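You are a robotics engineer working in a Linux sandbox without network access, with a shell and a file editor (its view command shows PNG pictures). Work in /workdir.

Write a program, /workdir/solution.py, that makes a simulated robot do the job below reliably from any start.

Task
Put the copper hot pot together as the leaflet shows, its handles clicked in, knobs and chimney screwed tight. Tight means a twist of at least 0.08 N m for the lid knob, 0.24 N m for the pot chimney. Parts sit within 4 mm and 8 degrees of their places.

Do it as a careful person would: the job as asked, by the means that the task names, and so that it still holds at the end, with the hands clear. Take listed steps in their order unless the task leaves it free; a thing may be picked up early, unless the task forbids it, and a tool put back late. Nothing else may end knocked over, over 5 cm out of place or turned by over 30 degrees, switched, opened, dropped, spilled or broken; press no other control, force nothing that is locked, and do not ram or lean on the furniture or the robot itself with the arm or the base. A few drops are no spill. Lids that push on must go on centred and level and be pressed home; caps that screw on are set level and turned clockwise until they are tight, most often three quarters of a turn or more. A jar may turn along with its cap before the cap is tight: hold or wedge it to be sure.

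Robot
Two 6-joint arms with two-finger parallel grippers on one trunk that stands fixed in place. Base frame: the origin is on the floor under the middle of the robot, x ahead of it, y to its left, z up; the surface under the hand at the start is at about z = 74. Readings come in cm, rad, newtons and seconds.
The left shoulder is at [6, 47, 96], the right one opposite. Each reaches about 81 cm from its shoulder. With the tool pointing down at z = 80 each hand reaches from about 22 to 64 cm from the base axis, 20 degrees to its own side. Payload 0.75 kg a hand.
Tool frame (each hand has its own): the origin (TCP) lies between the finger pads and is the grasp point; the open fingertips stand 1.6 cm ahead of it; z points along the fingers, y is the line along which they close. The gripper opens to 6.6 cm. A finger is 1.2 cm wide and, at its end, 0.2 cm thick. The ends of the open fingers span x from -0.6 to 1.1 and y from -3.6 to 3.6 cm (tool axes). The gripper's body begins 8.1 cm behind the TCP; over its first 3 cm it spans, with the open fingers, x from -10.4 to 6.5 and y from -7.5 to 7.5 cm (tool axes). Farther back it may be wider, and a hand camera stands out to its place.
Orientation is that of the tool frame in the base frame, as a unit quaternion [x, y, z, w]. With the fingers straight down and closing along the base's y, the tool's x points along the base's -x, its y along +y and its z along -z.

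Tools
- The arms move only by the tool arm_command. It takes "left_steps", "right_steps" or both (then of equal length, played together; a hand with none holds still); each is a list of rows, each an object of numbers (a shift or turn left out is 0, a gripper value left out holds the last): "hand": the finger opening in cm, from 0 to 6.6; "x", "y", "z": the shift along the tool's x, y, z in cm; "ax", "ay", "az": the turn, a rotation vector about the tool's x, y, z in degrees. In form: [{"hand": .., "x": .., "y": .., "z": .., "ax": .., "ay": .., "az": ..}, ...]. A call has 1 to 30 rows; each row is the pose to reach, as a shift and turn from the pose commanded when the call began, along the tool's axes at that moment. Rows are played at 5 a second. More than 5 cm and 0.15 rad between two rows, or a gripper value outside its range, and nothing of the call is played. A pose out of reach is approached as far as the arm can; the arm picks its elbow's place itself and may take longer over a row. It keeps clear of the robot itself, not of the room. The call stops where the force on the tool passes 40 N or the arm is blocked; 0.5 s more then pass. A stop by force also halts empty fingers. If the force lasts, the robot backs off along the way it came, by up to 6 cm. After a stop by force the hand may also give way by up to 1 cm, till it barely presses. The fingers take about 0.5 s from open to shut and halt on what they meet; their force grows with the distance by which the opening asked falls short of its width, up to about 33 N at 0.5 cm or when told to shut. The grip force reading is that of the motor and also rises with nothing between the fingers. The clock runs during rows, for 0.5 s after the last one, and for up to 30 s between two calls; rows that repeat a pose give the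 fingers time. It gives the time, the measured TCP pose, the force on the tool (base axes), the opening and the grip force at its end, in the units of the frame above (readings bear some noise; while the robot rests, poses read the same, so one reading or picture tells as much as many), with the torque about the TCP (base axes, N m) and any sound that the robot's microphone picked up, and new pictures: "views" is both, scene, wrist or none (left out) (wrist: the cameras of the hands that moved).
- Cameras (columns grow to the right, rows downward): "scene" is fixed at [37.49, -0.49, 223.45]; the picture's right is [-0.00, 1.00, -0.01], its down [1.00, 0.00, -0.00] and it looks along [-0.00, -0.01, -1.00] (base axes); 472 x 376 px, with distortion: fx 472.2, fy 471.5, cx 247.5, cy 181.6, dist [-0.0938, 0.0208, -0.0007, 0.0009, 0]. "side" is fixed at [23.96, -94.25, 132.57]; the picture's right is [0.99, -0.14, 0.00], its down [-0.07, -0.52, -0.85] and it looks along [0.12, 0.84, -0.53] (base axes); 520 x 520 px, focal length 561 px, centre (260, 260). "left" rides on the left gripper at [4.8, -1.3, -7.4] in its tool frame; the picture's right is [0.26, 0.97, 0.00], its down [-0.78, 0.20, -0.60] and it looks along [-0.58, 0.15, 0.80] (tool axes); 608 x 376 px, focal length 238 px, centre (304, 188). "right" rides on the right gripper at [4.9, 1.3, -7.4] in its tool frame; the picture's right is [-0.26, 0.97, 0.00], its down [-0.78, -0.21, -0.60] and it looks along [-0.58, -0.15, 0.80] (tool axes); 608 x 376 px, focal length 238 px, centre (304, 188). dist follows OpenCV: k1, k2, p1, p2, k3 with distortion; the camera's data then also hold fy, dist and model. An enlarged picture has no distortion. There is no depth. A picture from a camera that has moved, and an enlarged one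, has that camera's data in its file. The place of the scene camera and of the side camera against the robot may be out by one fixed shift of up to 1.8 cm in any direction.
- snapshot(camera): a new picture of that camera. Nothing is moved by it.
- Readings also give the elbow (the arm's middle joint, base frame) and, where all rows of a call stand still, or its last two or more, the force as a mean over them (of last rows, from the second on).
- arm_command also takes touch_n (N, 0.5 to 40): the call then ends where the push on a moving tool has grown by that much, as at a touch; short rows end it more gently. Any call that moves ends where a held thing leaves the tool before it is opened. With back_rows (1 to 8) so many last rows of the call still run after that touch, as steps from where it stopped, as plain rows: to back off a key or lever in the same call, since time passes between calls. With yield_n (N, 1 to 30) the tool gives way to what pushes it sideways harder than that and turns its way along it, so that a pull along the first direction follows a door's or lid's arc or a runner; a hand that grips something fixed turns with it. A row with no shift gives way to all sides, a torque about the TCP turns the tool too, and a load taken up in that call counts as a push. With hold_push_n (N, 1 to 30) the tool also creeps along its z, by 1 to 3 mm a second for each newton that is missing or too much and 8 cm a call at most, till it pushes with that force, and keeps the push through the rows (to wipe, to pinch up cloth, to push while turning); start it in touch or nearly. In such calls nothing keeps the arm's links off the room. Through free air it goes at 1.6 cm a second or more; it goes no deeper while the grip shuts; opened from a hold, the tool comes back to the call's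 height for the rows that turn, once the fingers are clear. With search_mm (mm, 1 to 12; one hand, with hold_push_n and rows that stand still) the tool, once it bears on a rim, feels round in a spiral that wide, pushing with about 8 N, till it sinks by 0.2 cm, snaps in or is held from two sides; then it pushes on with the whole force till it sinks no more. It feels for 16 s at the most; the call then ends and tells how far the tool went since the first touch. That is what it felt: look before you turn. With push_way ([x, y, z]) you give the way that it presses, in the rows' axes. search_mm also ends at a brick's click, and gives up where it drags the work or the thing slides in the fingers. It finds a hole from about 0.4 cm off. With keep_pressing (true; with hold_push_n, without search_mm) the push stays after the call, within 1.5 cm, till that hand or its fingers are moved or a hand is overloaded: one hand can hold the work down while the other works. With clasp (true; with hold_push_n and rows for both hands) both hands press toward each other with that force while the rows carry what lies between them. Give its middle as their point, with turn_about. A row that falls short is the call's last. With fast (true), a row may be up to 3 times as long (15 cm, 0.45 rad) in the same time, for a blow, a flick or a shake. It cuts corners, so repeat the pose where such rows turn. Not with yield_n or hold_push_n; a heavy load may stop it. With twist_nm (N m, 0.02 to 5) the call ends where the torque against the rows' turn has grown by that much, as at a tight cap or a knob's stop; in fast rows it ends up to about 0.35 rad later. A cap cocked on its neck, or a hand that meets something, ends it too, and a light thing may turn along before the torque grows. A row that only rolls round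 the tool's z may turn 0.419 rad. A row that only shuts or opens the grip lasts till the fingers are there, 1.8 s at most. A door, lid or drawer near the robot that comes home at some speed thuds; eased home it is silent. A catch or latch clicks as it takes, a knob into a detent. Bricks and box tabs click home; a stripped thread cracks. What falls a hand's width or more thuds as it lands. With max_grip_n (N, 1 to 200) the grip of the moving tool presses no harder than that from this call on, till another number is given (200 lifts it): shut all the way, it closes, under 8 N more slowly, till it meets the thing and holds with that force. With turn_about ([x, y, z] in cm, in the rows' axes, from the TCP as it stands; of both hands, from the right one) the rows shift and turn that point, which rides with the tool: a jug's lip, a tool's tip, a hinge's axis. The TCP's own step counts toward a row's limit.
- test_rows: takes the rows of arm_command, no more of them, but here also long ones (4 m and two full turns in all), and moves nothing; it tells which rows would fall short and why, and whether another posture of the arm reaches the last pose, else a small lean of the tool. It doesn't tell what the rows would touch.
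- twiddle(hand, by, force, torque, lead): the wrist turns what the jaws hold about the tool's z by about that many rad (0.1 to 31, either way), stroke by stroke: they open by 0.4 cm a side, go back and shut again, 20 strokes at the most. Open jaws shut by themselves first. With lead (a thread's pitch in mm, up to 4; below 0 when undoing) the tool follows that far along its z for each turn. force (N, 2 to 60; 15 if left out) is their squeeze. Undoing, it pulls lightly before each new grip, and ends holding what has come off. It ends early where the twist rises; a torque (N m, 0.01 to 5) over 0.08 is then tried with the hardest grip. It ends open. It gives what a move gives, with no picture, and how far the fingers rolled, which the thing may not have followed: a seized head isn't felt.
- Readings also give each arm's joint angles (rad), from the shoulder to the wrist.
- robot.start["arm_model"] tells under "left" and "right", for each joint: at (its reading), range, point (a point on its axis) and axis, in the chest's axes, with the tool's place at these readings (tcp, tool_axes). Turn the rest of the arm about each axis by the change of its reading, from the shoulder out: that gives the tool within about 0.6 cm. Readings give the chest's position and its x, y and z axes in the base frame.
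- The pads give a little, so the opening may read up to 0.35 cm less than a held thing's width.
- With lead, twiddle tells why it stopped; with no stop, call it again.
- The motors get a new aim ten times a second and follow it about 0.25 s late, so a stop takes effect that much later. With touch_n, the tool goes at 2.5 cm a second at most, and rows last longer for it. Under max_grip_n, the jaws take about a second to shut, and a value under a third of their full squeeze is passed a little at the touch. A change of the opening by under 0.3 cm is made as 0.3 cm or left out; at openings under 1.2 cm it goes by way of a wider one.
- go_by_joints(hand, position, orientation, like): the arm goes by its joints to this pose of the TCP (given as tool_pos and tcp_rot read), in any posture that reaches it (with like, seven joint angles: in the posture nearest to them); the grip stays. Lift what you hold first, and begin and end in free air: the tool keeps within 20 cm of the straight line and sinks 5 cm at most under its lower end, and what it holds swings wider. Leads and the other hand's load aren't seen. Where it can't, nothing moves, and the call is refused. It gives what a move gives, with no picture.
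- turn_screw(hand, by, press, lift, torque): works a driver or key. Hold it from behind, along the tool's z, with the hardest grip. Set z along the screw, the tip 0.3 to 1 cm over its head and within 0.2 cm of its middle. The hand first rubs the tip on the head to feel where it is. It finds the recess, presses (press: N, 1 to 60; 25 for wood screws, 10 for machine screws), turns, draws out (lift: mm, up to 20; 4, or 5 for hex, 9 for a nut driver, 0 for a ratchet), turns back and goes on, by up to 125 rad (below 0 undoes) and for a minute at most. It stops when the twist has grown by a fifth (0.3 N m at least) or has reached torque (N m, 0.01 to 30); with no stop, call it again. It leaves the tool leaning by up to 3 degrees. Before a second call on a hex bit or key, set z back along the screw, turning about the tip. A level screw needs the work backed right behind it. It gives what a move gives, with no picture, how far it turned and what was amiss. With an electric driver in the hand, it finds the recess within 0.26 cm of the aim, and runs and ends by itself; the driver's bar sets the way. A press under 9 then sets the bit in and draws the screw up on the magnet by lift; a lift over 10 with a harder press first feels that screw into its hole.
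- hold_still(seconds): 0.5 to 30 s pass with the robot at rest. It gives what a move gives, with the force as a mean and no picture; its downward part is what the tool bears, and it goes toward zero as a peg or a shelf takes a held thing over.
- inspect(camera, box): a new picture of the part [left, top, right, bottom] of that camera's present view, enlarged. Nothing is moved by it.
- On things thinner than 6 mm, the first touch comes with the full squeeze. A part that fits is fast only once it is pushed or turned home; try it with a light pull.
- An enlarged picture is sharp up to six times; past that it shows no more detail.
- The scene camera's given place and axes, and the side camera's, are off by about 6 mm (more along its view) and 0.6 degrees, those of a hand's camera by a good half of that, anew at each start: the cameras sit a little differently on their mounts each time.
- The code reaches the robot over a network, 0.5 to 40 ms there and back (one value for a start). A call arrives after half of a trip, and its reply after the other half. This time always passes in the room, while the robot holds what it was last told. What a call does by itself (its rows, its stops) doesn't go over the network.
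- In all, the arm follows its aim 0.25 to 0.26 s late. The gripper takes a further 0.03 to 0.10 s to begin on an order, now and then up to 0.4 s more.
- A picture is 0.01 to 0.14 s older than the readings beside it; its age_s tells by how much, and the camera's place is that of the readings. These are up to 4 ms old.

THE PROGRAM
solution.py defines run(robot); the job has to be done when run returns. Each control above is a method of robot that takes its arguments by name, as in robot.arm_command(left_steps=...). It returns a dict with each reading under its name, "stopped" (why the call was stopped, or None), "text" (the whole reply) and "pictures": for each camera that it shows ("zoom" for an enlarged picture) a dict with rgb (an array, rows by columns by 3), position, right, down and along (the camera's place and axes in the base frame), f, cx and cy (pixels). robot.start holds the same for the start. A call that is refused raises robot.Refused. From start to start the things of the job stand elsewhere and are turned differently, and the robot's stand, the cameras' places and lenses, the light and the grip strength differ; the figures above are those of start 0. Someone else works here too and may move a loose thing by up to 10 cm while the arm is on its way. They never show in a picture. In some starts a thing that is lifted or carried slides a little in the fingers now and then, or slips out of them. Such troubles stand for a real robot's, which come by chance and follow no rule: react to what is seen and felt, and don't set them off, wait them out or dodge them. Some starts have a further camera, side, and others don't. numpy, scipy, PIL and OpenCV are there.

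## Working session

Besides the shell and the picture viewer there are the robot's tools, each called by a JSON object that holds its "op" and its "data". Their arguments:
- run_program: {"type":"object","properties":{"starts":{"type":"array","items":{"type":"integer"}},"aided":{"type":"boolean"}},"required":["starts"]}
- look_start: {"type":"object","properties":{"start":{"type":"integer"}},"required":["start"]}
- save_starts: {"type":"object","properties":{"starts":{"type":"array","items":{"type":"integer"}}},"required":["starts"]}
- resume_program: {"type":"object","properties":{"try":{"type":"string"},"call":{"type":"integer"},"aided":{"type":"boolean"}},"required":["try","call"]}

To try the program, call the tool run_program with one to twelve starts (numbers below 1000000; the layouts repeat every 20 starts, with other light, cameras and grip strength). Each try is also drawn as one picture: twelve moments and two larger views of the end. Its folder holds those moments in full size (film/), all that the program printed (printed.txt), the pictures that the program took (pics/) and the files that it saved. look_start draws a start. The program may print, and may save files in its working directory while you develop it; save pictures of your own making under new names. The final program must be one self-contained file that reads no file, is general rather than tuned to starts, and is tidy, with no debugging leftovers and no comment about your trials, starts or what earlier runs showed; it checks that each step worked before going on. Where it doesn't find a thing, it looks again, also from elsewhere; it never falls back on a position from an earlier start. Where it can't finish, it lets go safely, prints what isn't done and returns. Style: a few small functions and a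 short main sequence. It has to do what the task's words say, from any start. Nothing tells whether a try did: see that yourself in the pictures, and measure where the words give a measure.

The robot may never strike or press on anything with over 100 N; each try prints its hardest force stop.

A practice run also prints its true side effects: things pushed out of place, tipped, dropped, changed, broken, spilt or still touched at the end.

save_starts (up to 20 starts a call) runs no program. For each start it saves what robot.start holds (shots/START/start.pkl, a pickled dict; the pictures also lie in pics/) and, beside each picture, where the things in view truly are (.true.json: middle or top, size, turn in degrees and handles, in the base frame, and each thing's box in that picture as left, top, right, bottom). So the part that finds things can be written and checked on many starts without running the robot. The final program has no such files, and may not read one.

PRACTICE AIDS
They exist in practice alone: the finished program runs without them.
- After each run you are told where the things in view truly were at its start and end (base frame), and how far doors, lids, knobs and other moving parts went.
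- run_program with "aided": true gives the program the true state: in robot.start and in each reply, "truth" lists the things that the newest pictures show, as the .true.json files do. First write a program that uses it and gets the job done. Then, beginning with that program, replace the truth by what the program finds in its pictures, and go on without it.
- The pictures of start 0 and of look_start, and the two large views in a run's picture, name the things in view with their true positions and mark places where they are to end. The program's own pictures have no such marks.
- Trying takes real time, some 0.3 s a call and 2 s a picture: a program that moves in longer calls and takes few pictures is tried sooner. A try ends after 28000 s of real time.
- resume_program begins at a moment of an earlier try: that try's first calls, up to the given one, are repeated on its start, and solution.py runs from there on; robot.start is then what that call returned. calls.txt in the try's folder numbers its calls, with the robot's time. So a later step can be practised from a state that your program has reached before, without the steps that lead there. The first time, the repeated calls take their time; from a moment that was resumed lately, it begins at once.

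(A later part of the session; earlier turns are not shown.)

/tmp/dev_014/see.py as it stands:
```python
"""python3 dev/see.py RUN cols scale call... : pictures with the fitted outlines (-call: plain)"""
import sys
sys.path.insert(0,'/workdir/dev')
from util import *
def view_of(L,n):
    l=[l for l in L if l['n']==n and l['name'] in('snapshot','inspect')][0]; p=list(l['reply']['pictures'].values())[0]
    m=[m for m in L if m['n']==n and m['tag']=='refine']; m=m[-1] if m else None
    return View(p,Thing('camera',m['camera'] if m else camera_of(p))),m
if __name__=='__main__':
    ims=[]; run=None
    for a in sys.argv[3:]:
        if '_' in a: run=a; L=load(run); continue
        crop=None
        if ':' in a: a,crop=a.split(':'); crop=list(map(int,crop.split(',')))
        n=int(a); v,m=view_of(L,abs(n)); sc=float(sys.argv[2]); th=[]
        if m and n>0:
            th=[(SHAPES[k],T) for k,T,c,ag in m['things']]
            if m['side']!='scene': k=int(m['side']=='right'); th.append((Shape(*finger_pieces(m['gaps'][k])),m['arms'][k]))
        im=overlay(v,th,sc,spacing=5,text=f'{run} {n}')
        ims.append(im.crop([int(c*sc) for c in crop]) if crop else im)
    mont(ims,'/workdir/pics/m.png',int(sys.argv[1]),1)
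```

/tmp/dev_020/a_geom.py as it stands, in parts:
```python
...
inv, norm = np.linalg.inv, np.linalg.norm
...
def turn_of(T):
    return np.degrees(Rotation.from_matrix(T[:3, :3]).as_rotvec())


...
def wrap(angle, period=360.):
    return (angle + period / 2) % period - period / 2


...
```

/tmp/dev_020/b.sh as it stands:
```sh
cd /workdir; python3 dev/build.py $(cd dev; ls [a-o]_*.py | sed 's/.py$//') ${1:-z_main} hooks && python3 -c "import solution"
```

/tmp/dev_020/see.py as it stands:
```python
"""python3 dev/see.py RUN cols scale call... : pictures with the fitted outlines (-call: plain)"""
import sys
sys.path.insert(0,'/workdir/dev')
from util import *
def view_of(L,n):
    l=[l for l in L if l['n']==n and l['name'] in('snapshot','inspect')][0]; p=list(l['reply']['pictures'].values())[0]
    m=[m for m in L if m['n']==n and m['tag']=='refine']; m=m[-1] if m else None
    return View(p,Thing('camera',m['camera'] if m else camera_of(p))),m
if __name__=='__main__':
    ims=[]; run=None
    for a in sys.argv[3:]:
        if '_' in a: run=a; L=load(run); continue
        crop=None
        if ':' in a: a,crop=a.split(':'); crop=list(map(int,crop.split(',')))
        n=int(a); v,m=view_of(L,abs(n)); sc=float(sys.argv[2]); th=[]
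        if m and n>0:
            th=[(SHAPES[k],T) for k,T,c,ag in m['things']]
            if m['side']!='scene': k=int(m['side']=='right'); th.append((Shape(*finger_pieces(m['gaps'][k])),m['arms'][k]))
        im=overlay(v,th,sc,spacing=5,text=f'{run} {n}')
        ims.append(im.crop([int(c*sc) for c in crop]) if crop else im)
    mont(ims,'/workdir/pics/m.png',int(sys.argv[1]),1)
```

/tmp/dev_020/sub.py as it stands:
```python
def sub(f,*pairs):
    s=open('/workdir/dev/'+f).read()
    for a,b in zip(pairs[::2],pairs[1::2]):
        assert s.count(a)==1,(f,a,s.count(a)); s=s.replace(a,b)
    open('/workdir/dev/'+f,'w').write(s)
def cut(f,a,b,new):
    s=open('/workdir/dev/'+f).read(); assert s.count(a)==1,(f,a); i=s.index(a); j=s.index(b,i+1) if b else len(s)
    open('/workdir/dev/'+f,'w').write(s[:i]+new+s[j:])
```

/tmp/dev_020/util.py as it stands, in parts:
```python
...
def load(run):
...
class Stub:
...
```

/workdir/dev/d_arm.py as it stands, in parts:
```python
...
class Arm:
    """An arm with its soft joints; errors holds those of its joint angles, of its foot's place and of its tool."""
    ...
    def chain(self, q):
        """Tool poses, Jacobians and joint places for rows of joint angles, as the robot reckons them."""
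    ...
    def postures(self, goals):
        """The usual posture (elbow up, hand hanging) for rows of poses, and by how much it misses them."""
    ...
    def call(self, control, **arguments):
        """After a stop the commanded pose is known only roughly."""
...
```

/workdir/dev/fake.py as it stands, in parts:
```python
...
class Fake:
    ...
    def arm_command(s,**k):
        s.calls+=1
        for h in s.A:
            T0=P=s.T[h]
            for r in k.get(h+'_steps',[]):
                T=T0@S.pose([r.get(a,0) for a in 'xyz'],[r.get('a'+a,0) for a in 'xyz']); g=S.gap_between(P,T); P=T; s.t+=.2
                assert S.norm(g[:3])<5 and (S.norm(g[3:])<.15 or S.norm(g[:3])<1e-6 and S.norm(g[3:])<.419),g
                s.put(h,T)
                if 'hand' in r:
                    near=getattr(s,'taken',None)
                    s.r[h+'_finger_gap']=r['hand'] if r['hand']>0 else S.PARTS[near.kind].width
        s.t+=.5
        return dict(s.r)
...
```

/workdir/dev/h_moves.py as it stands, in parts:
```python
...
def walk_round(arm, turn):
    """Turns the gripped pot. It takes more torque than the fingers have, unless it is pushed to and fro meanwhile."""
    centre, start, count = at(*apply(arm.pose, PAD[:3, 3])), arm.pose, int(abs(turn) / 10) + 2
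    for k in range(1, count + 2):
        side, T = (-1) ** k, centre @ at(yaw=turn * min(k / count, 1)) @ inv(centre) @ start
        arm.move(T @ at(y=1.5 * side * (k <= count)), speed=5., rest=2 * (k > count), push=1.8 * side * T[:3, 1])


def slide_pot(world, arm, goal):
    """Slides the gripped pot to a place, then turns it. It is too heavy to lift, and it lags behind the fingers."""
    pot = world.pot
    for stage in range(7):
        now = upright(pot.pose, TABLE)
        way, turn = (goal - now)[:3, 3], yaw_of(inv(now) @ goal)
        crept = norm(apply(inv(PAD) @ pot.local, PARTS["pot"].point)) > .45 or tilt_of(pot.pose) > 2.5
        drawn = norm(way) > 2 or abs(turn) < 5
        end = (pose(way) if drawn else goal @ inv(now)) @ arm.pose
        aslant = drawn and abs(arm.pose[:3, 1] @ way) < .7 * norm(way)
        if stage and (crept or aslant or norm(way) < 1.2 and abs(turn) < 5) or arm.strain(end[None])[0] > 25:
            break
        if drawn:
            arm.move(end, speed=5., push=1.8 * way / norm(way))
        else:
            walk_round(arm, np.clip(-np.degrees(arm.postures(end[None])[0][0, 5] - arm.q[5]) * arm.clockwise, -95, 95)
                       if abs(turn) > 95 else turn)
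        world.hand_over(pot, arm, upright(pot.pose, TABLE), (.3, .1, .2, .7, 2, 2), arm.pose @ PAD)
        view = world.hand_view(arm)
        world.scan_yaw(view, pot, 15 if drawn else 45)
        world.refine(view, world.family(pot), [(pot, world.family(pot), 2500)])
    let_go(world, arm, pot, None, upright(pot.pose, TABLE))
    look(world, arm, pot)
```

```bash
cd /workdir; python3 - <<'E'
import sys; sys.path.insert(0,'/workdir/dev')
from util import *
for n in (0,4,16):
    s=Stub(pickle.load(open(f'/workdir/shots/{n}/start.pkl','rb')))
    for side in ('left','right'):
        a=Arm(s,side); D=inv(a.chain(a.q)[0][0])@a.chain(a.q+np.eye(6)[5]*2.8)[0][0]; print(side,a.clockwise,np.round(D[:3,3],4).tolist(),np.round(turn_of(D),4).tolist())
E
```

```text
left -1.0 [0.0274, -0.0006, -0.0] [-0.1288, 0.0003, -160.4281]
right 1.0 [0.0124, -0.0208, -0.0] [0.1301, 0.0017, 160.4281]
left -1.0 [0.0201, -0.0027, -0.0] [-0.1134, 0.001, -160.4281]
right 1.0 [0.0267, 0.013, -0.0] [0.1286, 0.0001, 160.4281]
left -1.0 [0.002, 0.0086, -0.0] [-0.1298, -0.0059, -160.4281]
right 1.0 [0.0174, -0.013, -0.0] [0.1217, -0.0068, 160.4281]
```

```bash
cd /workdir; python3 - <<'E'
import sys; sys.path.insert(0,'/workdir/dev')
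from sub import *
sub('h_moves.py','''            walk_round(arm, np.clip(-np.degrees(arm.postures(end[None])[0][0, 5] - arm.q[5]) * arm.clockwise, -95, 95)
                       if abs(turn) > 95 else turn)
''','''            rolled = np.degrees(arm.q[5] - arm.postures(end[None])[0][0, 5]) * arm.clockwise
            walk_round(arm, np.clip(rolled + wrap(turn - rolled), -95, 95))
''')
sub('fake.py','S.norm(g[:3])<1e-6','S.norm(g[:3])<1e-2')
E
bash dev/b.sh && python3 dev/fake.py 0 16
```

```text
0 r:pot/8 l:pan/31 r:gra/0 r:cha/0 r:div/0 r:div/0 r:div/0 r:pot/0 r:div/0 l:han/8 r:pot/0 l:han/0 l:lid/24 r:pot/0 l:lid/8 l:kno/0 r:pot/0 l:kno/0 r:chi/0 r:pip/0 r:cap/0 t 736 calls 456 cpu 18
16 r:pot/38 r:pot/16 l:pan/15 l:pan/24 r:gra/16 r:cha/15 r:div/0 r:div/0 r:pot/16 r:div/0 r:pot/16 r:div/0 l:han/0 r:pot/16 l:han/8 l:lid/24 r:pot/16 l:lid/8 l:kno/0 r:pot/0 l:kno/0 r:chi/0 r:pip/24 r:cap/24 t 905 calls 553 cpu 32
```

{"op": "resume_program", "data": {"try": "017_start4", "call": 565, "aided": true}}

```text
start 4: the program ran to its end; ended at 1291 s after 386 calls; force stops 0; side effects: none; picture: runs/021_start4/film.png
truly, at the start (base frame, cm): copper hot pot middle [44.5, -3.0, 81.2], turned -90.0 degrees; ash pan middle [27.1, 22.7, 76.0], turned -13.0 degrees; fire grate middle [34.3, -26.3, 78.5], turned -94.0 degrees; charcoal stick middle [33.7, -35.3, 78.1], turned -94.0 degrees; broth divider middle [30.9, -47.2, 76.9], turned -94.0 degrees; broth divider middle [34.8, -47.5, 76.9], turned -94.0 degrees; broth divider middle [38.8, -47.8, 76.9], turned -94.0 degrees; broth divider middle [42.8, -48.0, 76.9], turned -94.0 degrees; half lid middle [37.1, 23.5, 75.9], turned -92.0 degrees; half lid middle [49.9, 23.0, 75.9],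 turned -92.0 degrees; draught pipe middle [55.6, -28.7, 76.9], turned -94.0 degrees; damper cap middle [52.0, -38.5, 76.1], turned -94.0 degrees; loop handle middle [42.4, 40.3, 77.3], turned -92.0 degrees; loop handle middle [51.4, 40.0, 77.3], turned -92.0 degrees; lid knob middle [27.4, 41.0, 75.7], turned -92.0 degrees; lid knob middle [33.4, 40.7, 75.7], turned -92.0 degrees
truly, at the end (base frame, cm): copper hot pot middle [31.0, -5.6, 81.2], turned -156.0 degrees; ash pan middle [29.1, -1.4, 76.2], turned -157.0 degrees; fire grate middle [31.0, -5.5, 86.6], turned -82.0 degrees; charcoal stick middle [31.0, -5.5, 86.7], turned -82.0 degrees; half lid middle [28.9, -1.0, 87.0], turned -157.0 degrees; half lid middle [33.0, -10.2, 87.0], turned 23.0 degrees; draught pipe middle [55.6, -28.7, 76.9], turned -94.0 degrees; damper cap middle [52.0, -38.5, 76.1], turned -94.0 degrees; loop handle middle [20.5, -10.1, 86.5], turned 24.0 degrees; loop handle middle [41.4, -1.1, 86.5], turned -157.0 degrees; lid knob middle [33.6, -11.5, 88.8], turned 0.0 degrees; lid knob middle [28.3, 0.3, 88.5], turned -100.0 degrees; pot chimney middle [31.0, -5.6, 91.8], turned -111.0 degrees; green draining tray middle [39.9, 27.9, 74.7], turned -92.0 degrees
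trouble: the left arm stopped: stopped in row 4 (left hand): the held thing left the tool; the commanded pose is now the measured one
trouble: the right arm stopped: stopped in row 4 (right hand): the held thing left the tool; the commanded pose is now the measured one
trouble: the chimney is not to be found
trouble: the chimney is not to be found
Traceback (most recent call last):
  File "solution.py", line 1556, in run
    _run(Spy(robot))
    ~~~~^^^^^^^^^^^^
  File "solution.py", line 1474, in run
    persist(world, install, min((t for t in world.all(kind) if not t.placed), key=lambda t: t.pose[0, 3]))
    ~~~~~~~^^^^^^^^^^^^^^^^^^^^^^^^^^^^^^^^^^^^^^^^^^^^^^^^^^^^^^^^^^^^^^^^^^^^^^^^^^^^^^^^^^^^^^^^^^^^^^^
  File "solution.py", line 1449, in persist
    raise Mishap("it was tried several times")
<run_path>.Mishap: it was tried several times
```

```bash
cd /workdir; cat > dev/brief.py <<'E'
"""python3 dev/brief.py RUN... : the marks of a run, in short"""
import sys
sys.path.insert(0,'/workdir/dev')
from util import *
def f(a,n=2): return ' '.join(f'%.{n}f'%x for x in np.atleast_1d(a))
for run in sys.argv[1:]:
    L=pickle.load(open(f'/workdir/runs/{run}/log.pkl','rb')); out=[run]; t=0
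    for l in L[1:]:
        g=l['tag']
        if l['name']!='mark':
            r=l['reply']; t=r.get('t',t)
            for x in r['text'].splitlines():
                if 'heard' in x: out.append(f"{x[7:30]}@{l['n']}")
            if l['name']=='arm_command' and l['who'][-4:-2]==['take','grip'] and 'move_pot' in l['who']: out.append('POT')
        elif g=='checkpoint': out.append(f"\n k{l['label']}@{l['n']} t{t:.0f}")
        elif g=='peck': out.append('peck%s(%.2f)'%('+' if l['down'] else '-',l['height']))
        elif g=='placed': out.append(f"{l['kind']} {f(10*l['off'],1)} /{norm(l['turn'][:2]):.0f}d")
        elif g=='tight': out.append('T(%s)'%f(l['felt']))
        elif g=='MISHAP': out.append(f"!!{l['n']} {l['what'][:70]}!!")
        elif g=='spot' and 'far' in l: out.append(f"moved@{l['n']} {l['kind']} {f(l['motion'],1)}")
        elif g=='again': out.append(f"again {l['kind']} {l['score']:.2f} by {f(l['by'],1)}")
        elif g=='yaw' and abs(l['by'])>4 and l['n']>10: out.append(f"yaw{l['by']:.0f}")
        elif g=='slid' and -l['off'][1]>9.3: out.append('blocked')
        elif g=='press' and l['clicked']: out.append(f"{l['force']}N")
    print(' '.join(out))
E
python3 dev/brief.py 021_start4
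```

```text
021_start4 
 k12@566 t828 POT peck-(1.17) peck-(1.18) peck-(1.17) peck+(0.15) T(0.01 -0.01) T(-0.01 0.04) T(-0.02 -0.05) T(-0.05 -0.03) !!723 the left arm stopped: stopped in row 4 (left hand): the held thing lef!! again pot 0.49 by -0.1 -0.3 peck+(0.28) T(0.11 0.17) knob 2.4 0.0 -0.6 /0d 
 k13@764 t1092 peck-(1.06) peck-(1.19) moved@813 chimney 0.0 0.0 -0.7 0.4 0.8 -0.2 peck-(1.40) peck-(1.61) moved@836 chimney -0.0 -0.0 -0.9 -0.4 1.1 0.1 peck-(1.10) peck-(1.24) peck-(1.54) peck-(1.37) peck-(1.38) peck-(1.50) peck-(1.49) !!942 the right arm stopped: stopped in row 4 (right hand): the held thing l!! again pot 0.42 by 0.4 0.2 again chimney 0.22 by 11.2 2.1 !!949 the chimney is not to be found!! again pot 0.41 by 0.2 -0.1 again chimney 0.22 by 11.2 2.2 !!951 the chimney is not to be found!!
```

```bash
cd /workdir; cat > dev/tlog.py <<'E'
"""python3 dev/tlog.py RUN a b name : truth of the nearest thing of that name per call, with the tool"""
import sys
sys.path.insert(0,'/workdir/dev')
from util import *
run,a,b=sys.argv[1],int(sys.argv[2]),int(sys.argv[3]); L=pickle.load(open(f'/workdir/runs/{run}/log.pkl','rb')); prev=None
for l in L:
    if l['name']=='arm_command' and a<=l['n']<=b:
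        r=l['reply']; s='left' if 'left_steps' in l['args'] else 'right'; p=np.array(r[s+'_tool_pos']); o=''
        for name in sys.argv[4:]:
            ts=[t for t in r.get('truth') or [] if name in t['name']]
            if ts: t=min(ts,key=lambda t:norm(np.array(t['centre'])-p)); o+=' | %s %.1f %.1f z%.1f y%.0f t%d'%(name[:4],*t['centre'][:2],t['foot_top_z'][0],t['yaw'],t['tilt'])
        who=[w for w in l['who'] if w not in('follow','_logged_follow','play','call','move','reach')][-1]
        if who!='line_up' or os.environ.get('ALL'): print(l['n'],who[:8],'z%.2f Fz%.0f g%.2f'%(p[2],r[s+'_ft_force'][2],r[s+'_finger_gap'])+o,'STOP' if r['stopped'] else '')
E
python3 dev/tlog.py 021_start4 635 724 knob half | grep -v ' roll \|grip' | tail -22; python3 dev/tlog.py 021_start4 712 724 knob half; python3 dev/tlog.py 021_start4 775 850 chimney copper
```

```text
636 sinks z91.62 Fz13 g2.64 | knob 28.1 0.7 z88.5 y-97 t1 | half 28.9 -0.6 z85.5 y-154 t0 
638 lower_in z92.28 Fz-7 g2.64 | knob 28.1 0.7 z89.2 y-97 t1 | half 28.9 -0.6 z85.5 y-154 t0 
650 sinks z91.64 Fz16 g2.64 | knob 28.1 0.8 z88.5 y-96 t2 | half 28.9 -0.6 z85.5 y-154 t0 
652 lower_in z92.22 Fz-7 g2.64 | knob 28.0 0.9 z89.1 y-97 t2 | half 28.9 -0.6 z85.5 y-154 t0 
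662 sinks z91.65 Fz10 g2.64 | knob 28.1 0.7 z88.5 y-97 t2 | half 28.9 -0.6 z85.5 y-154 t0 
664 lower_in z92.35 Fz-8 g2.64 | knob 28.1 0.7 z89.2 y-97 t2 | half 28.9 -0.6 z85.5 y-154 t0 
674 sinks z91.07 Fz4 g2.64 | knob 28.2 0.7 z88.0 y-96 t2 | half 28.8 -0.6 z85.5 y-154 t0 
675 sinks z90.61 Fz6 g2.64 | knob 28.2 0.7 z87.5 y-96 t1 | half 28.8 -0.5 z85.5 y-153 t0 
680 screw z90.75 Fz-2 g3.74 | knob 28.2 0.7 z87.5 y-96 t0 | half 28.8 -0.5 z85.5 y-153 t0 
681 screw z90.74 Fz-2 g3.74 | knob 28.2 0.7 z87.5 y-96 t0 | half 28.8 -0.5 z85.5 y-153 t0 
692 screw z90.55 Fz-2 g3.78 | knob 28.3 0.7 z87.4 y-57 t0 | half 28.9 -0.5 z85.5 y-155 t0 
693 screw z90.75 Fz0 g3.78 | knob 28.3 0.7 z87.4 y-57 t0 | half 28.9 -0.5 z85.5 y-155 t0 
704 screw z90.50 Fz4 g3.76 | knob 28.3 0.7 z87.3 y-15 t0 | half 28.8 -0.5 z85.5 y-154 t0 
715 screw z90.59 Fz-3 g3.78 | knob 28.1 0.6 z87.3 y27 t0 | half 28.7 -0.6 z85.5 y-153 t0 
716 screw z90.75 Fz-1 g3.78 | knob 28.1 0.6 z87.3 y27 t0 | half 28.7 -0.6 z85.5 y-153 t0 
712 grip z90.29 Fz1 g3.78 | knob 28.1 0.6 z87.3 y27 t0 | half 28.7 -0.6 z85.5 y-153 t0 
713 roll z90.21 Fz2 g3.78 | knob 28.1 0.6 z87.3 y27 t0 | half 28.7 -0.6 z85.5 y-153 t0 
715 screw z90.59 Fz-3 g3.78 | knob 28.1 0.6 z87.3 y27 t0 | half 28.7 -0.6 z85.5 y-153 t0 
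716 screw z90.75 Fz-1 g3.78 | knob 28.1 0.6 z87.3 y27 t0 | half 28.7 -0.6 z85.5 y-153 t0 
717 grip z90.78 Fz0 g2.62 | knob 28.1 0.6 z87.3 y27 t0 | half 28.7 -0.6 z85.5 y-153 t0 
718 roll z90.76 Fz-1 g2.62 | knob 28.1 0.7 z87.3 y25 t0 | half 28.7 -0.6 z85.5 y-153 t0 
719 roll z90.77 Fz0 g2.62 | knob 28.1 0.7 z87.3 y23 t0 | half 28.7 -0.6 z85.5 y-153 t0 
720 grip z90.79 Fz0 g2.68 | knob 28.1 0.7 z87.3 y23 t0 | half 28.7 -0.5 z85.5 y-153 t0 
721 roll z90.89 Fz0 g2.68 | knob 28.1 0.8 z87.3 y-81 t3 | half 28.7 -0.4 z85.4 y-153 t3 
722 roll z90.94 Fz-1 g2.57 | knob 28.1 0.5 z87.2 y-96 t0 | half 28.7 -0.7 z85.5 y-153 t0 
723 roll z91.38 Fz-4 g1.19 | knob 27.8 0.8 z87.4 y-95 t5 | half 28.5 -0.4 z85.1 y-152 t5 STOP
724 grip z91.36 Fz-1 g2.38 | knob 28.0 0.6 z87.3 y-96 t2 | half 28.6 -0.6 z85.4 y-153 t2 
775 lift z83.58 Fz-9 g5.13 | chim 44.8 -28.0 z77.1 y-94 t0 | copp 31.1 -5.1 z74.0 y-154 t0 
777 travel z90.75 Fz-8 g5.13 | chim 45.0 -28.0 z84.2 y-94 t1 | copp 31.1 -5.1 z74.0 y-154 t0 
778 travel z99.14 Fz-6 g5.13 | chim 31.3 -5.1 z92.7 y-97 t1 | copp 31.1 -5.1 z74.0 y-154 t0 
779 travel z96.92 Fz3 g5.13 | chim 31.3 -5.1 z90.5 y-97 t1 | copp 31.1 -5.1 z74.0 y-154 t0 
781 lower_in z95.54 Fz2 g5.13 | chim 31.3 -5.1 z89.2 y-97 t1 | copp 31.1 -5.1 z74.0 y-154 t0 
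782 lower_in z95.56 Fz-1 g5.13 | chim 31.2 -5.1 z89.2 y-97 t0 | copp 31.1 -5.1 z74.0 y-154 t0 
795 sinks z94.49 Fz19 g5.13 | chim 31.1 -5.1 z88.1 y-98 t0 | copp 31.1 -5.1 z74.0 y-154 t0 
797 lower_in z95.30 Fz-8 g5.08 | chim 31.3 -5.1 z88.6 y-99 t1 | copp 31.2 -5.3 z74.0 y-155 t0 
810 sinks z94.68 Fz21 g5.06 | chim 31.2 -5.3 z88.1 y-99 t0 | copp 31.2 -5.3 z74.0 y-155 t0 
812 lower_in z95.25 Fz-20 g4.95 | chim 31.2 -5.3 z88.1 y-105 t0 | copp 31.2 -5.3 z74.0 y-155 t0 
825 sinks z95.60 Fz22 g4.88 | chim 31.3 -5.3 z88.1 y-107 t0 | copp 31.3 -5.3 z74.0 y-156 t0 
827 lower_in z95.78 Fz-22 g4.88 | chim 31.2 -5.5 z88.2 y-107 t0 | copp 31.3 -5.4 z73.9 y-156 t0 
833 sinks z95.78 Fz15 g4.86 | chim 31.3 -5.3 z88.1 y-107 t0 | copp 31.3 -5.3 z74.0 y-156 t0 
835 lower_in z96.11 Fz-8 g4.09 | chim 31.3 -5.3 z88.1 y-107 t0 | copp 31.3 -5.3 z74.0 y-156 t0 
848 sinks z96.18 Fz21 g4.09 | chim 31.2 -5.4 z88.1 y-108 t0 | copp 31.2 -5.4 z74.0 y-156 t0 
850 lower_in z96.34 Fz-20 g4.09 | chim 31.1 -5.7 z88.1 y-107 t0 | copp 31.1 -5.7 z74.0 y-155 t0 
```

```bash
cd /workdir
python3 dev/log.py 021_start4 622 676 | grep -a 'PIC' | sed -E 's/\| (char|grat|pot) [^|[]*//g; s/ F [-0-9 ]+Tz [-0-9.]+ gap [0-9./]+//' | cut -c1-220; python3 dev/see.py 2 1 021_start4 637 -637 676 796
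```

```text
622 lower_in/travel t909 l  z 93.25 miss -0.3 -0.9 0.0 623 PIC <pot 0.67> <kno 0.64> 0.6mm 0.1d | pan 0.40 d0.8 e(6 -0 0) tilt 0.5/0 yaw -0 | knob* 0.62 d0.0 e(4 -0 0) tilt 1.0/2 | knob 0.56 d0.7 e(5 0 -0) tilt 0.7/0 
624 lower_in/reach t912 l  z 92.19 miss -0.5 -0.3 0.1 625 PIC <kno 0.62> 0.3mm 0.1d | pan 0.59 d0.7 e(6 -0 0) tilt 0.5/0 yaw -0 | knob* 0.59 d0.1 e(4 0 -0) tilt 1.1/2 
628 line_up/reach t916 l  z 91.57 miss -0.5 0.2 -0.8 629 PIC 0.1mm 0.2d | pan 0.69 d0.5 e(6 -0 0) tilt 0.4/0 yaw -0 | knob* 0.61 d0.1 e(4 -1 -0) tilt 1.1/1 
632 line_up/reach t919 l  z 91.79 miss 0.3 -0.3 1.3 633 PIC 0.6mm 0.0d | pan 0.76 d0.6 e(6 -0 0) tilt 0.4/0 yaw -0 | knob* 0.59 d0.0 e(3 0 -0) tilt 1.1/1 
634 line_up/reach t921 l  z 91.57 miss 0.2 -0.2 -0.9 635 PIC 0.3mm 0.1d | pan 0.65 d0.6 e(6 -0 0) tilt 0.4/0 yaw -0 | knob* 0.62 d0.0 e(4 -0 -1) tilt 0.9/1 
636 <genexpr>/sinks t922 l  z 91.17 miss 0.4 -0.9 5.5 637 PIC 0.3mm 0.1d | pan 0.79 d0.3 e(6 -0 0) tilt 0.4/0 yaw -0 | knob* 0.62 d0.0 e(4 0 -0) tilt 1.1/1 [peck down False height 1.17 off -0.08 -0.07 1.17] 
638 install/lower_in t924 l  z 91.83 miss 1.2 -0.1 0.1 639 PIC <kno 0.63> 0.4mm 0.1d | pan 0.77 d0.5 e(6 -0 0) tilt 0.4/0 yaw -0 | knob* 0.62 d0.2 e(4 1 -1) tilt 1.5/1 
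642 line_up/reach t928 l  z 91.58 miss 0.2 -0.0 -0.8 643 PIC 0.4mm 0.1d | pan 0.79 d0.5 e(6 -0 0) tilt 0.4/0 yaw -0 | knob* 0.64 d0.0 e(4 -0 -1) tilt 0.8/2 
645 line_up/reach t931 l  z 91.60 miss -0.0 -0.2 -0.7 646 PIC 0.3mm 0.1d | pan 0.76 d0.4 e(6 -0 0) tilt 0.4/0 yaw -0 | knob* 0.64 d0.0 e(4 -0 -1) tilt 0.8/2 
648 line_up/reach t933 l  z 91.78 miss 0.0 0.5 1.1 649 PIC 0.2mm 0.0d | pan 0.77 d0.2 e(6 0 0) tilt 0.4/0 yaw -0 | knob* 0.64 d0.0 e(4 -1 -0) tilt 0.9/2 
650 <genexpr>/sinks t935 l  z 91.17 miss 0.1 -0.4 5.5 651 PIC 0.2mm 0.0d | pan 0.85 d0.2 e(6 0 0) tilt 0.4/0 yaw -0 | knob* 0.65 d0.0 e(4 -0 -0) tilt 0.9/2 [peck down False height 1.18 off -0.10 -0.02 1.18] 
652 install/lower_in t937 l  z 91.75 miss 0.9 1.1 -0.7 653 PIC <kno 0.64> 0.1mm 0.0d | pan 0.83 d0.2 e(6 0 0) tilt 0.4/0 yaw -0 | knob* 0.63 d0.0 e(4 -0 -0) tilt 0.9/2 
655 line_up/reach t940 l  z 91.67 miss -0.1 0.2 -0.1 656 PIC 0.1mm 0.0d | pan 0.70 d0.2 e(6 0 0) tilt 0.4/0 yaw -0 | knob* 0.64 d0.0 e(4 0 -0) tilt 0.8/2 
657 line_up/reach t941 l  z 91.72 miss -0.1 -0.2 0.4 658 PIC 0.1mm 0.0d | pan 0.77 d0.1 e(6 0 0) tilt 0.4/0 yaw -0 | knob* 0.64 d0.0 e(4 -0 -1) tilt 0.8/2 
660 line_up/reach t944 l  z 91.73 miss -0.6 0.9 0.5 661 PIC 0.1mm 0.0d | pan 0.78 d0.1 e(6 0 0) tilt 0.4/0 yaw -0 | knob* 0.66 d0.0 e(4 -0 -1) tilt 0.9/2 
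662 <genexpr>/sinks t946 l  z 91.18 miss 0.7 -1.3 5.6 663 PIC 0.1mm 0.0d | pan 0.83 d0.1 e(6 0 0) tilt 0.4/0 yaw -0 | knob* 0.65 d0.0 e(4 0 -0) tilt 1.1/2 [peck down False height 1.17 off -0.07 -0.04 1.17] 
664 install/lower_in t948 l  z 91.88 miss 1.3 -1.3 0.6 665 PIC <kno 0.63> 0.2mm 0.1d | pan 0.81 d0.2 e(6 0 0) tilt 0.4/0 yaw -0 | knob* 0.62 d0.0 e(4 -0 -0) tilt 1.1/2 
668 line_up/reach t952 l  z 91.75 miss -0.1 -0.1 0.8 669 PIC 0.2mm 0.0d | pan 0.81 d0.2 e(6 0 0) tilt 0.4/0 yaw -0 | knob* 0.65 d0.0 e(4 0 -0) tilt 0.9/2 
670 line_up/reach t953 l  z 91.77 miss 0.2 0.1 1.0 671 PIC 0.1mm 0.0d | pan 0.80 d0.2 e(6 0 0) tilt 0.4/0 yaw -0 | knob* 0.65 d0.0 e(3 0 -0) tilt 0.9/2 
672 line_up/reach t954 l  z 91.78 miss 0.2 0.1 1.1 673 PIC 0.1mm 0.0d | pan 0.78 d0.1 e(6 0 0) tilt 0.4/0 yaw -0 | knob* 0.65 d0.0 e(3 0 -1) tilt 0.9/2 
675 <genexpr>/sinks t958 l  z 90.14 miss 1.1 -0.5 0.7 676 PIC 0.5mm 0.1d | pan 0.84 d0.5 e(6 0 0) tilt 0.3/0 yaw -0 | knob* 0.64 d0.0 e(4 -0 -0) tilt 1.4/1 [peck down True height 0.15 off -0.01 -0.11 0.15] 
```

View /workdir/pics/m.png

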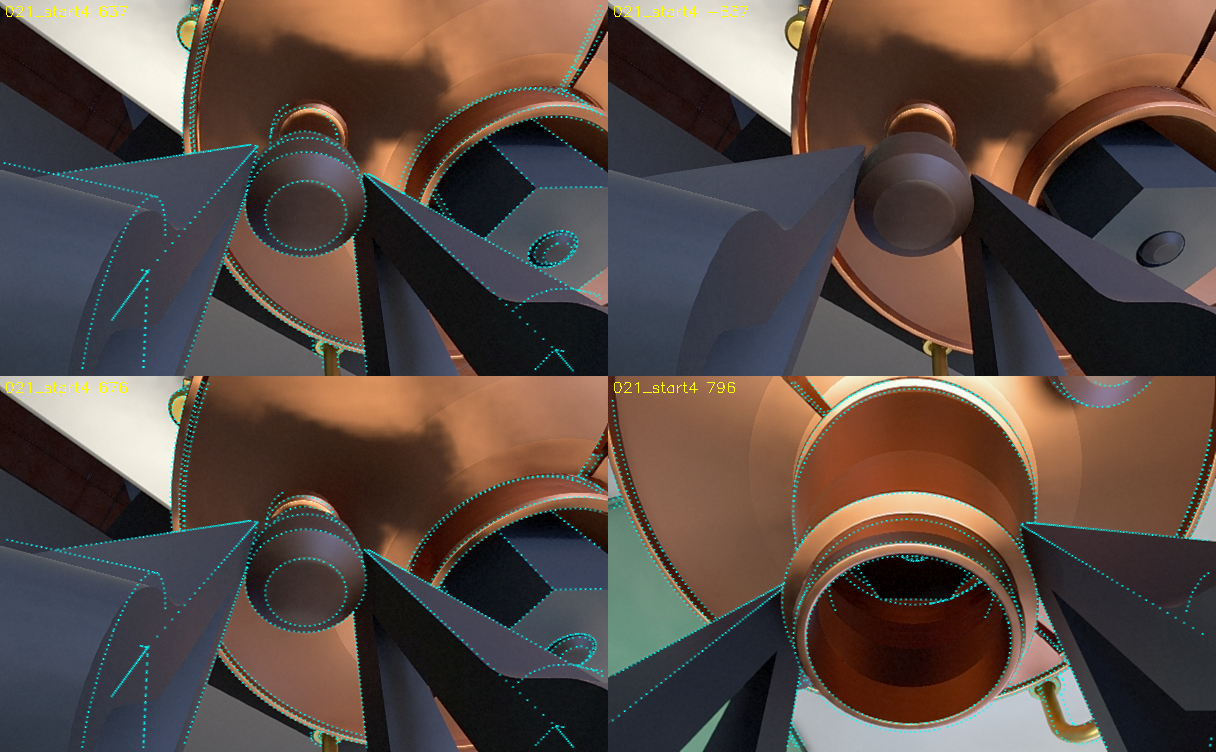

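```bash
cd /workdir; cat dev/fitp.py; cat /tmp/f1.py | head -30; cat dev/t7.py | head -14; python3 dev/see.py 2 3 017_start4 459:200,60,410,220 -459:200,60,410,220 021_start4 625:200,50,410,270 -625:200,50,410,270
```

```text
"""Fit of shape parameters to pictures. items: list of (View, T guess, occluder solids list[(shape,T)], pose group id)"""
import sys
sys.path.insert(0,'/workdir/dev')
from util import *
def fit(make,p0,sd,items,pose_sd=(.3,.3,.3,2,2,2),reaches=(12,8,6,4,3,3,3)):
    names=list(p0); p=np.array([p0[k] for k in names],float); P0=p.copy(); sd=np.array([sd.get(k,sd['*']) for k in names])
    Ts=[it[1].copy() for it in items]; groups=sorted({it[3] for it in items}); tot=np.zeros(len(p)+6*len(groups))
    mk=lambda p:make(**dict(zip(names,p)))
    for reach in reaches:
        sh=mk(p); D=np.array([(mk(p+1e-3*e).points-sh.points)/1e-3 for e in np.eye(len(p))]); Js,O,S=[],[],[]
        for (v,_,occ,g),T in zip(items,Ts):
            m=v.outline(sh,T,[v.solid(sh,T)]+[v.solid(*o) for o in occ],5.)
            E=sh.points[sh.edges]; a=E[:,0]; d=E[:,1]-a
            t=np.clip(((m[:,0,None]-a)*d).sum(2)/((d*d).sum(1)+1e-12),0,1); k=norm(a+t[...,None]*d-m[:,0,None],axis=2).argmin(1); t=t[np.arange(len(k)),k]
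            dm=D[:,sh.edges[k,0]]*(1-t)[:,None]+D[:,sh.edges[k,1]]*t[:,None]
            J,o,s=v.evidence(m,T,reach); F=np.zeros((len(m),len(tot))); F[:,:len(p)]=(dm*J[:,:3]).sum(2).T; i=len(p)+6*groups.index(g); F[:,i:i+6]=J
            Js.append(F);O.append(o);S.append(s)
        known=np.diag(1/np.r_[sd,np.tile(pose_sd,len(groups))]**2)
        x,info=settle(np.vstack(Js),np.vstack(O),np.vstack(S),known,-tot,np.geomspace(reach/2,max(.7,reach/6),8)); tot+=x; p=p+x[:len(p)]
        for j,it in enumerate(items):
            i=len(p)+6*groups.index(it[3]); Ts[j]=Ts[j]@pose(x[i:i+3],x[i+3:i+6])
    err=np.sqrt(np.diag(inv(info)))
    print(' '.join(f'{k}={v:.2f}({e*100:.0f})' for k,v,e in zip(names,p,err)))
    sh=mk(p)
    print('agree',np.array([v.agreement(v.outline(sh,T,[v.solid(sh,T)]+[v.solid(*o) for o in occ],5.),T[None])[0] for (v,_,occ,g),T in zip(items,Ts)]))
    return sh,Ts
import sys
sys.path.insert(0,'/workdir/dev')
from t7 import *
from fitp import fit
def make(w,r,h,back,nose,tw,tz,py,pr,ph,ch,cr):
    ring=lambda z:lathe([(r,z),(r,z)],24,spread=(w-r,(nose-back)/2-r))[0][:24]+(0,(nose+back)/2,0)
    return Shape(loft(ring(0),ring(h)),box(-tw,tw,-8,back,0,tz),put(lathe([(pr,tz),(pr,ph-ch),(cr,ph),(0,ph)],24),at(0,py)))
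Z=load('015_start12'); P={l['n']:list(l['reply']['pictures'].values())[0] for l in Z[1:] if l.get('reply',{}).get('pictures')}
items=[]
w,eye,th,f=mini('014_start12',68,('pot','pan')); pot,pan=th['pot'],th['pan']; C=eye.pose@inv(camera_of(P[2]))
for n in (3,4,6,8,9):
    w,eye,th,f=mini('014_start12',68,('pot','pan')); pot,pan=th['pot'],th['pan']; eye.local=C@camera_of(P[n])
    if n<6: w.add(f,[1e-3]*6)
    else: pan.local=pot.pose@pose((0,0,0))@inv(pot.pose)@pan.pose
    v=View(P[n],eye)
    w.refine(v,[pot],[(pot,[pot],1500)],(12,6,3)); w.refine(v,[pan],[(pan,[pan],3000)],(12,6,3))
    T=inv(pot.pose)@pan.pose; eye.local=inv(pot.pose)@eye.pose
    items.append([v,T,[(pot.shape,np.eye(4))]+([(f.shape,inv(pot.pose)@f.pose)] if n<6 else []),int(n>=6)])
items[1][1]=items[0][1]; items[2][1]=items[4][1]=items[3][1]
for it in items: it[1]=it[1]@at(z=-.15)
L=load('014_start12')
from see import view_of
for n in (46,48):
    v,m=view_of(L,n); T=[T for k,T,c,a in m['things'] if k=='pan'][0]; items.append([v,T@at(z=-.1),[(Shape(*finger_pieces(6.6)),m['arms'][0])],n])
p0=dict(w=2.2,r=.55,h=1.45,back=-.65,nose=8,tw=.8,tz=.35,py=-7.15,pr=.8,ph=3.2,ch=.21,cr=.6)
sh,Ts=fit(make,p0,{'*':.2,'w':.01,'nose':.01,'ph':.03,'py':.03,'r':.05},items,reaches=(8,6,4,3,3,3))
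for T in (Ts[0],Ts[2]): print(apply(T,(0,8,0)),apply(T,(0,-8,0)),turn_of(T))
mont([overlay(items[k][0],[(sh,Ts[k])],1.6,items[k][2],spacing=7).crop((150,0,750,600)) for k in (0,2,3,4)],'/workdir/pics/m.png',2,1)
import sys
sys.path.insert(0,'/workdir/dev')
from util import *
mark=lambda *a,**k:None
import util; util.mark=mark
def mini(run,n,kinds):
    L=load(run); w=World(Stub(L[0]['reply'])); m=[m for m in L if m['n']==n and m['tag']=='refine'][-1]
    eye=w.add(Thing('camera',m['camera']),[1e-3]*6)
    th={k:w.add(Thing(k,T),[.3,.3,.3,1.5,1.5,1.5]) for k,T,c,ag in m['things'] if k in kinds}
    k=int(m['side']=='right'); f=Thing('fingers',m['arms'][k]); f.shape=Shape(*finger_pieces(m['gaps'][k])); 
    return w,eye,th,f
if __name__=='__main__':
    Z=load('015_start12'); P={l['n']:list(l['reply']['pictures'].values())[0] for l in Z[1:] if l.get('reply',{}).get('pictures')}
    ims=[]
```

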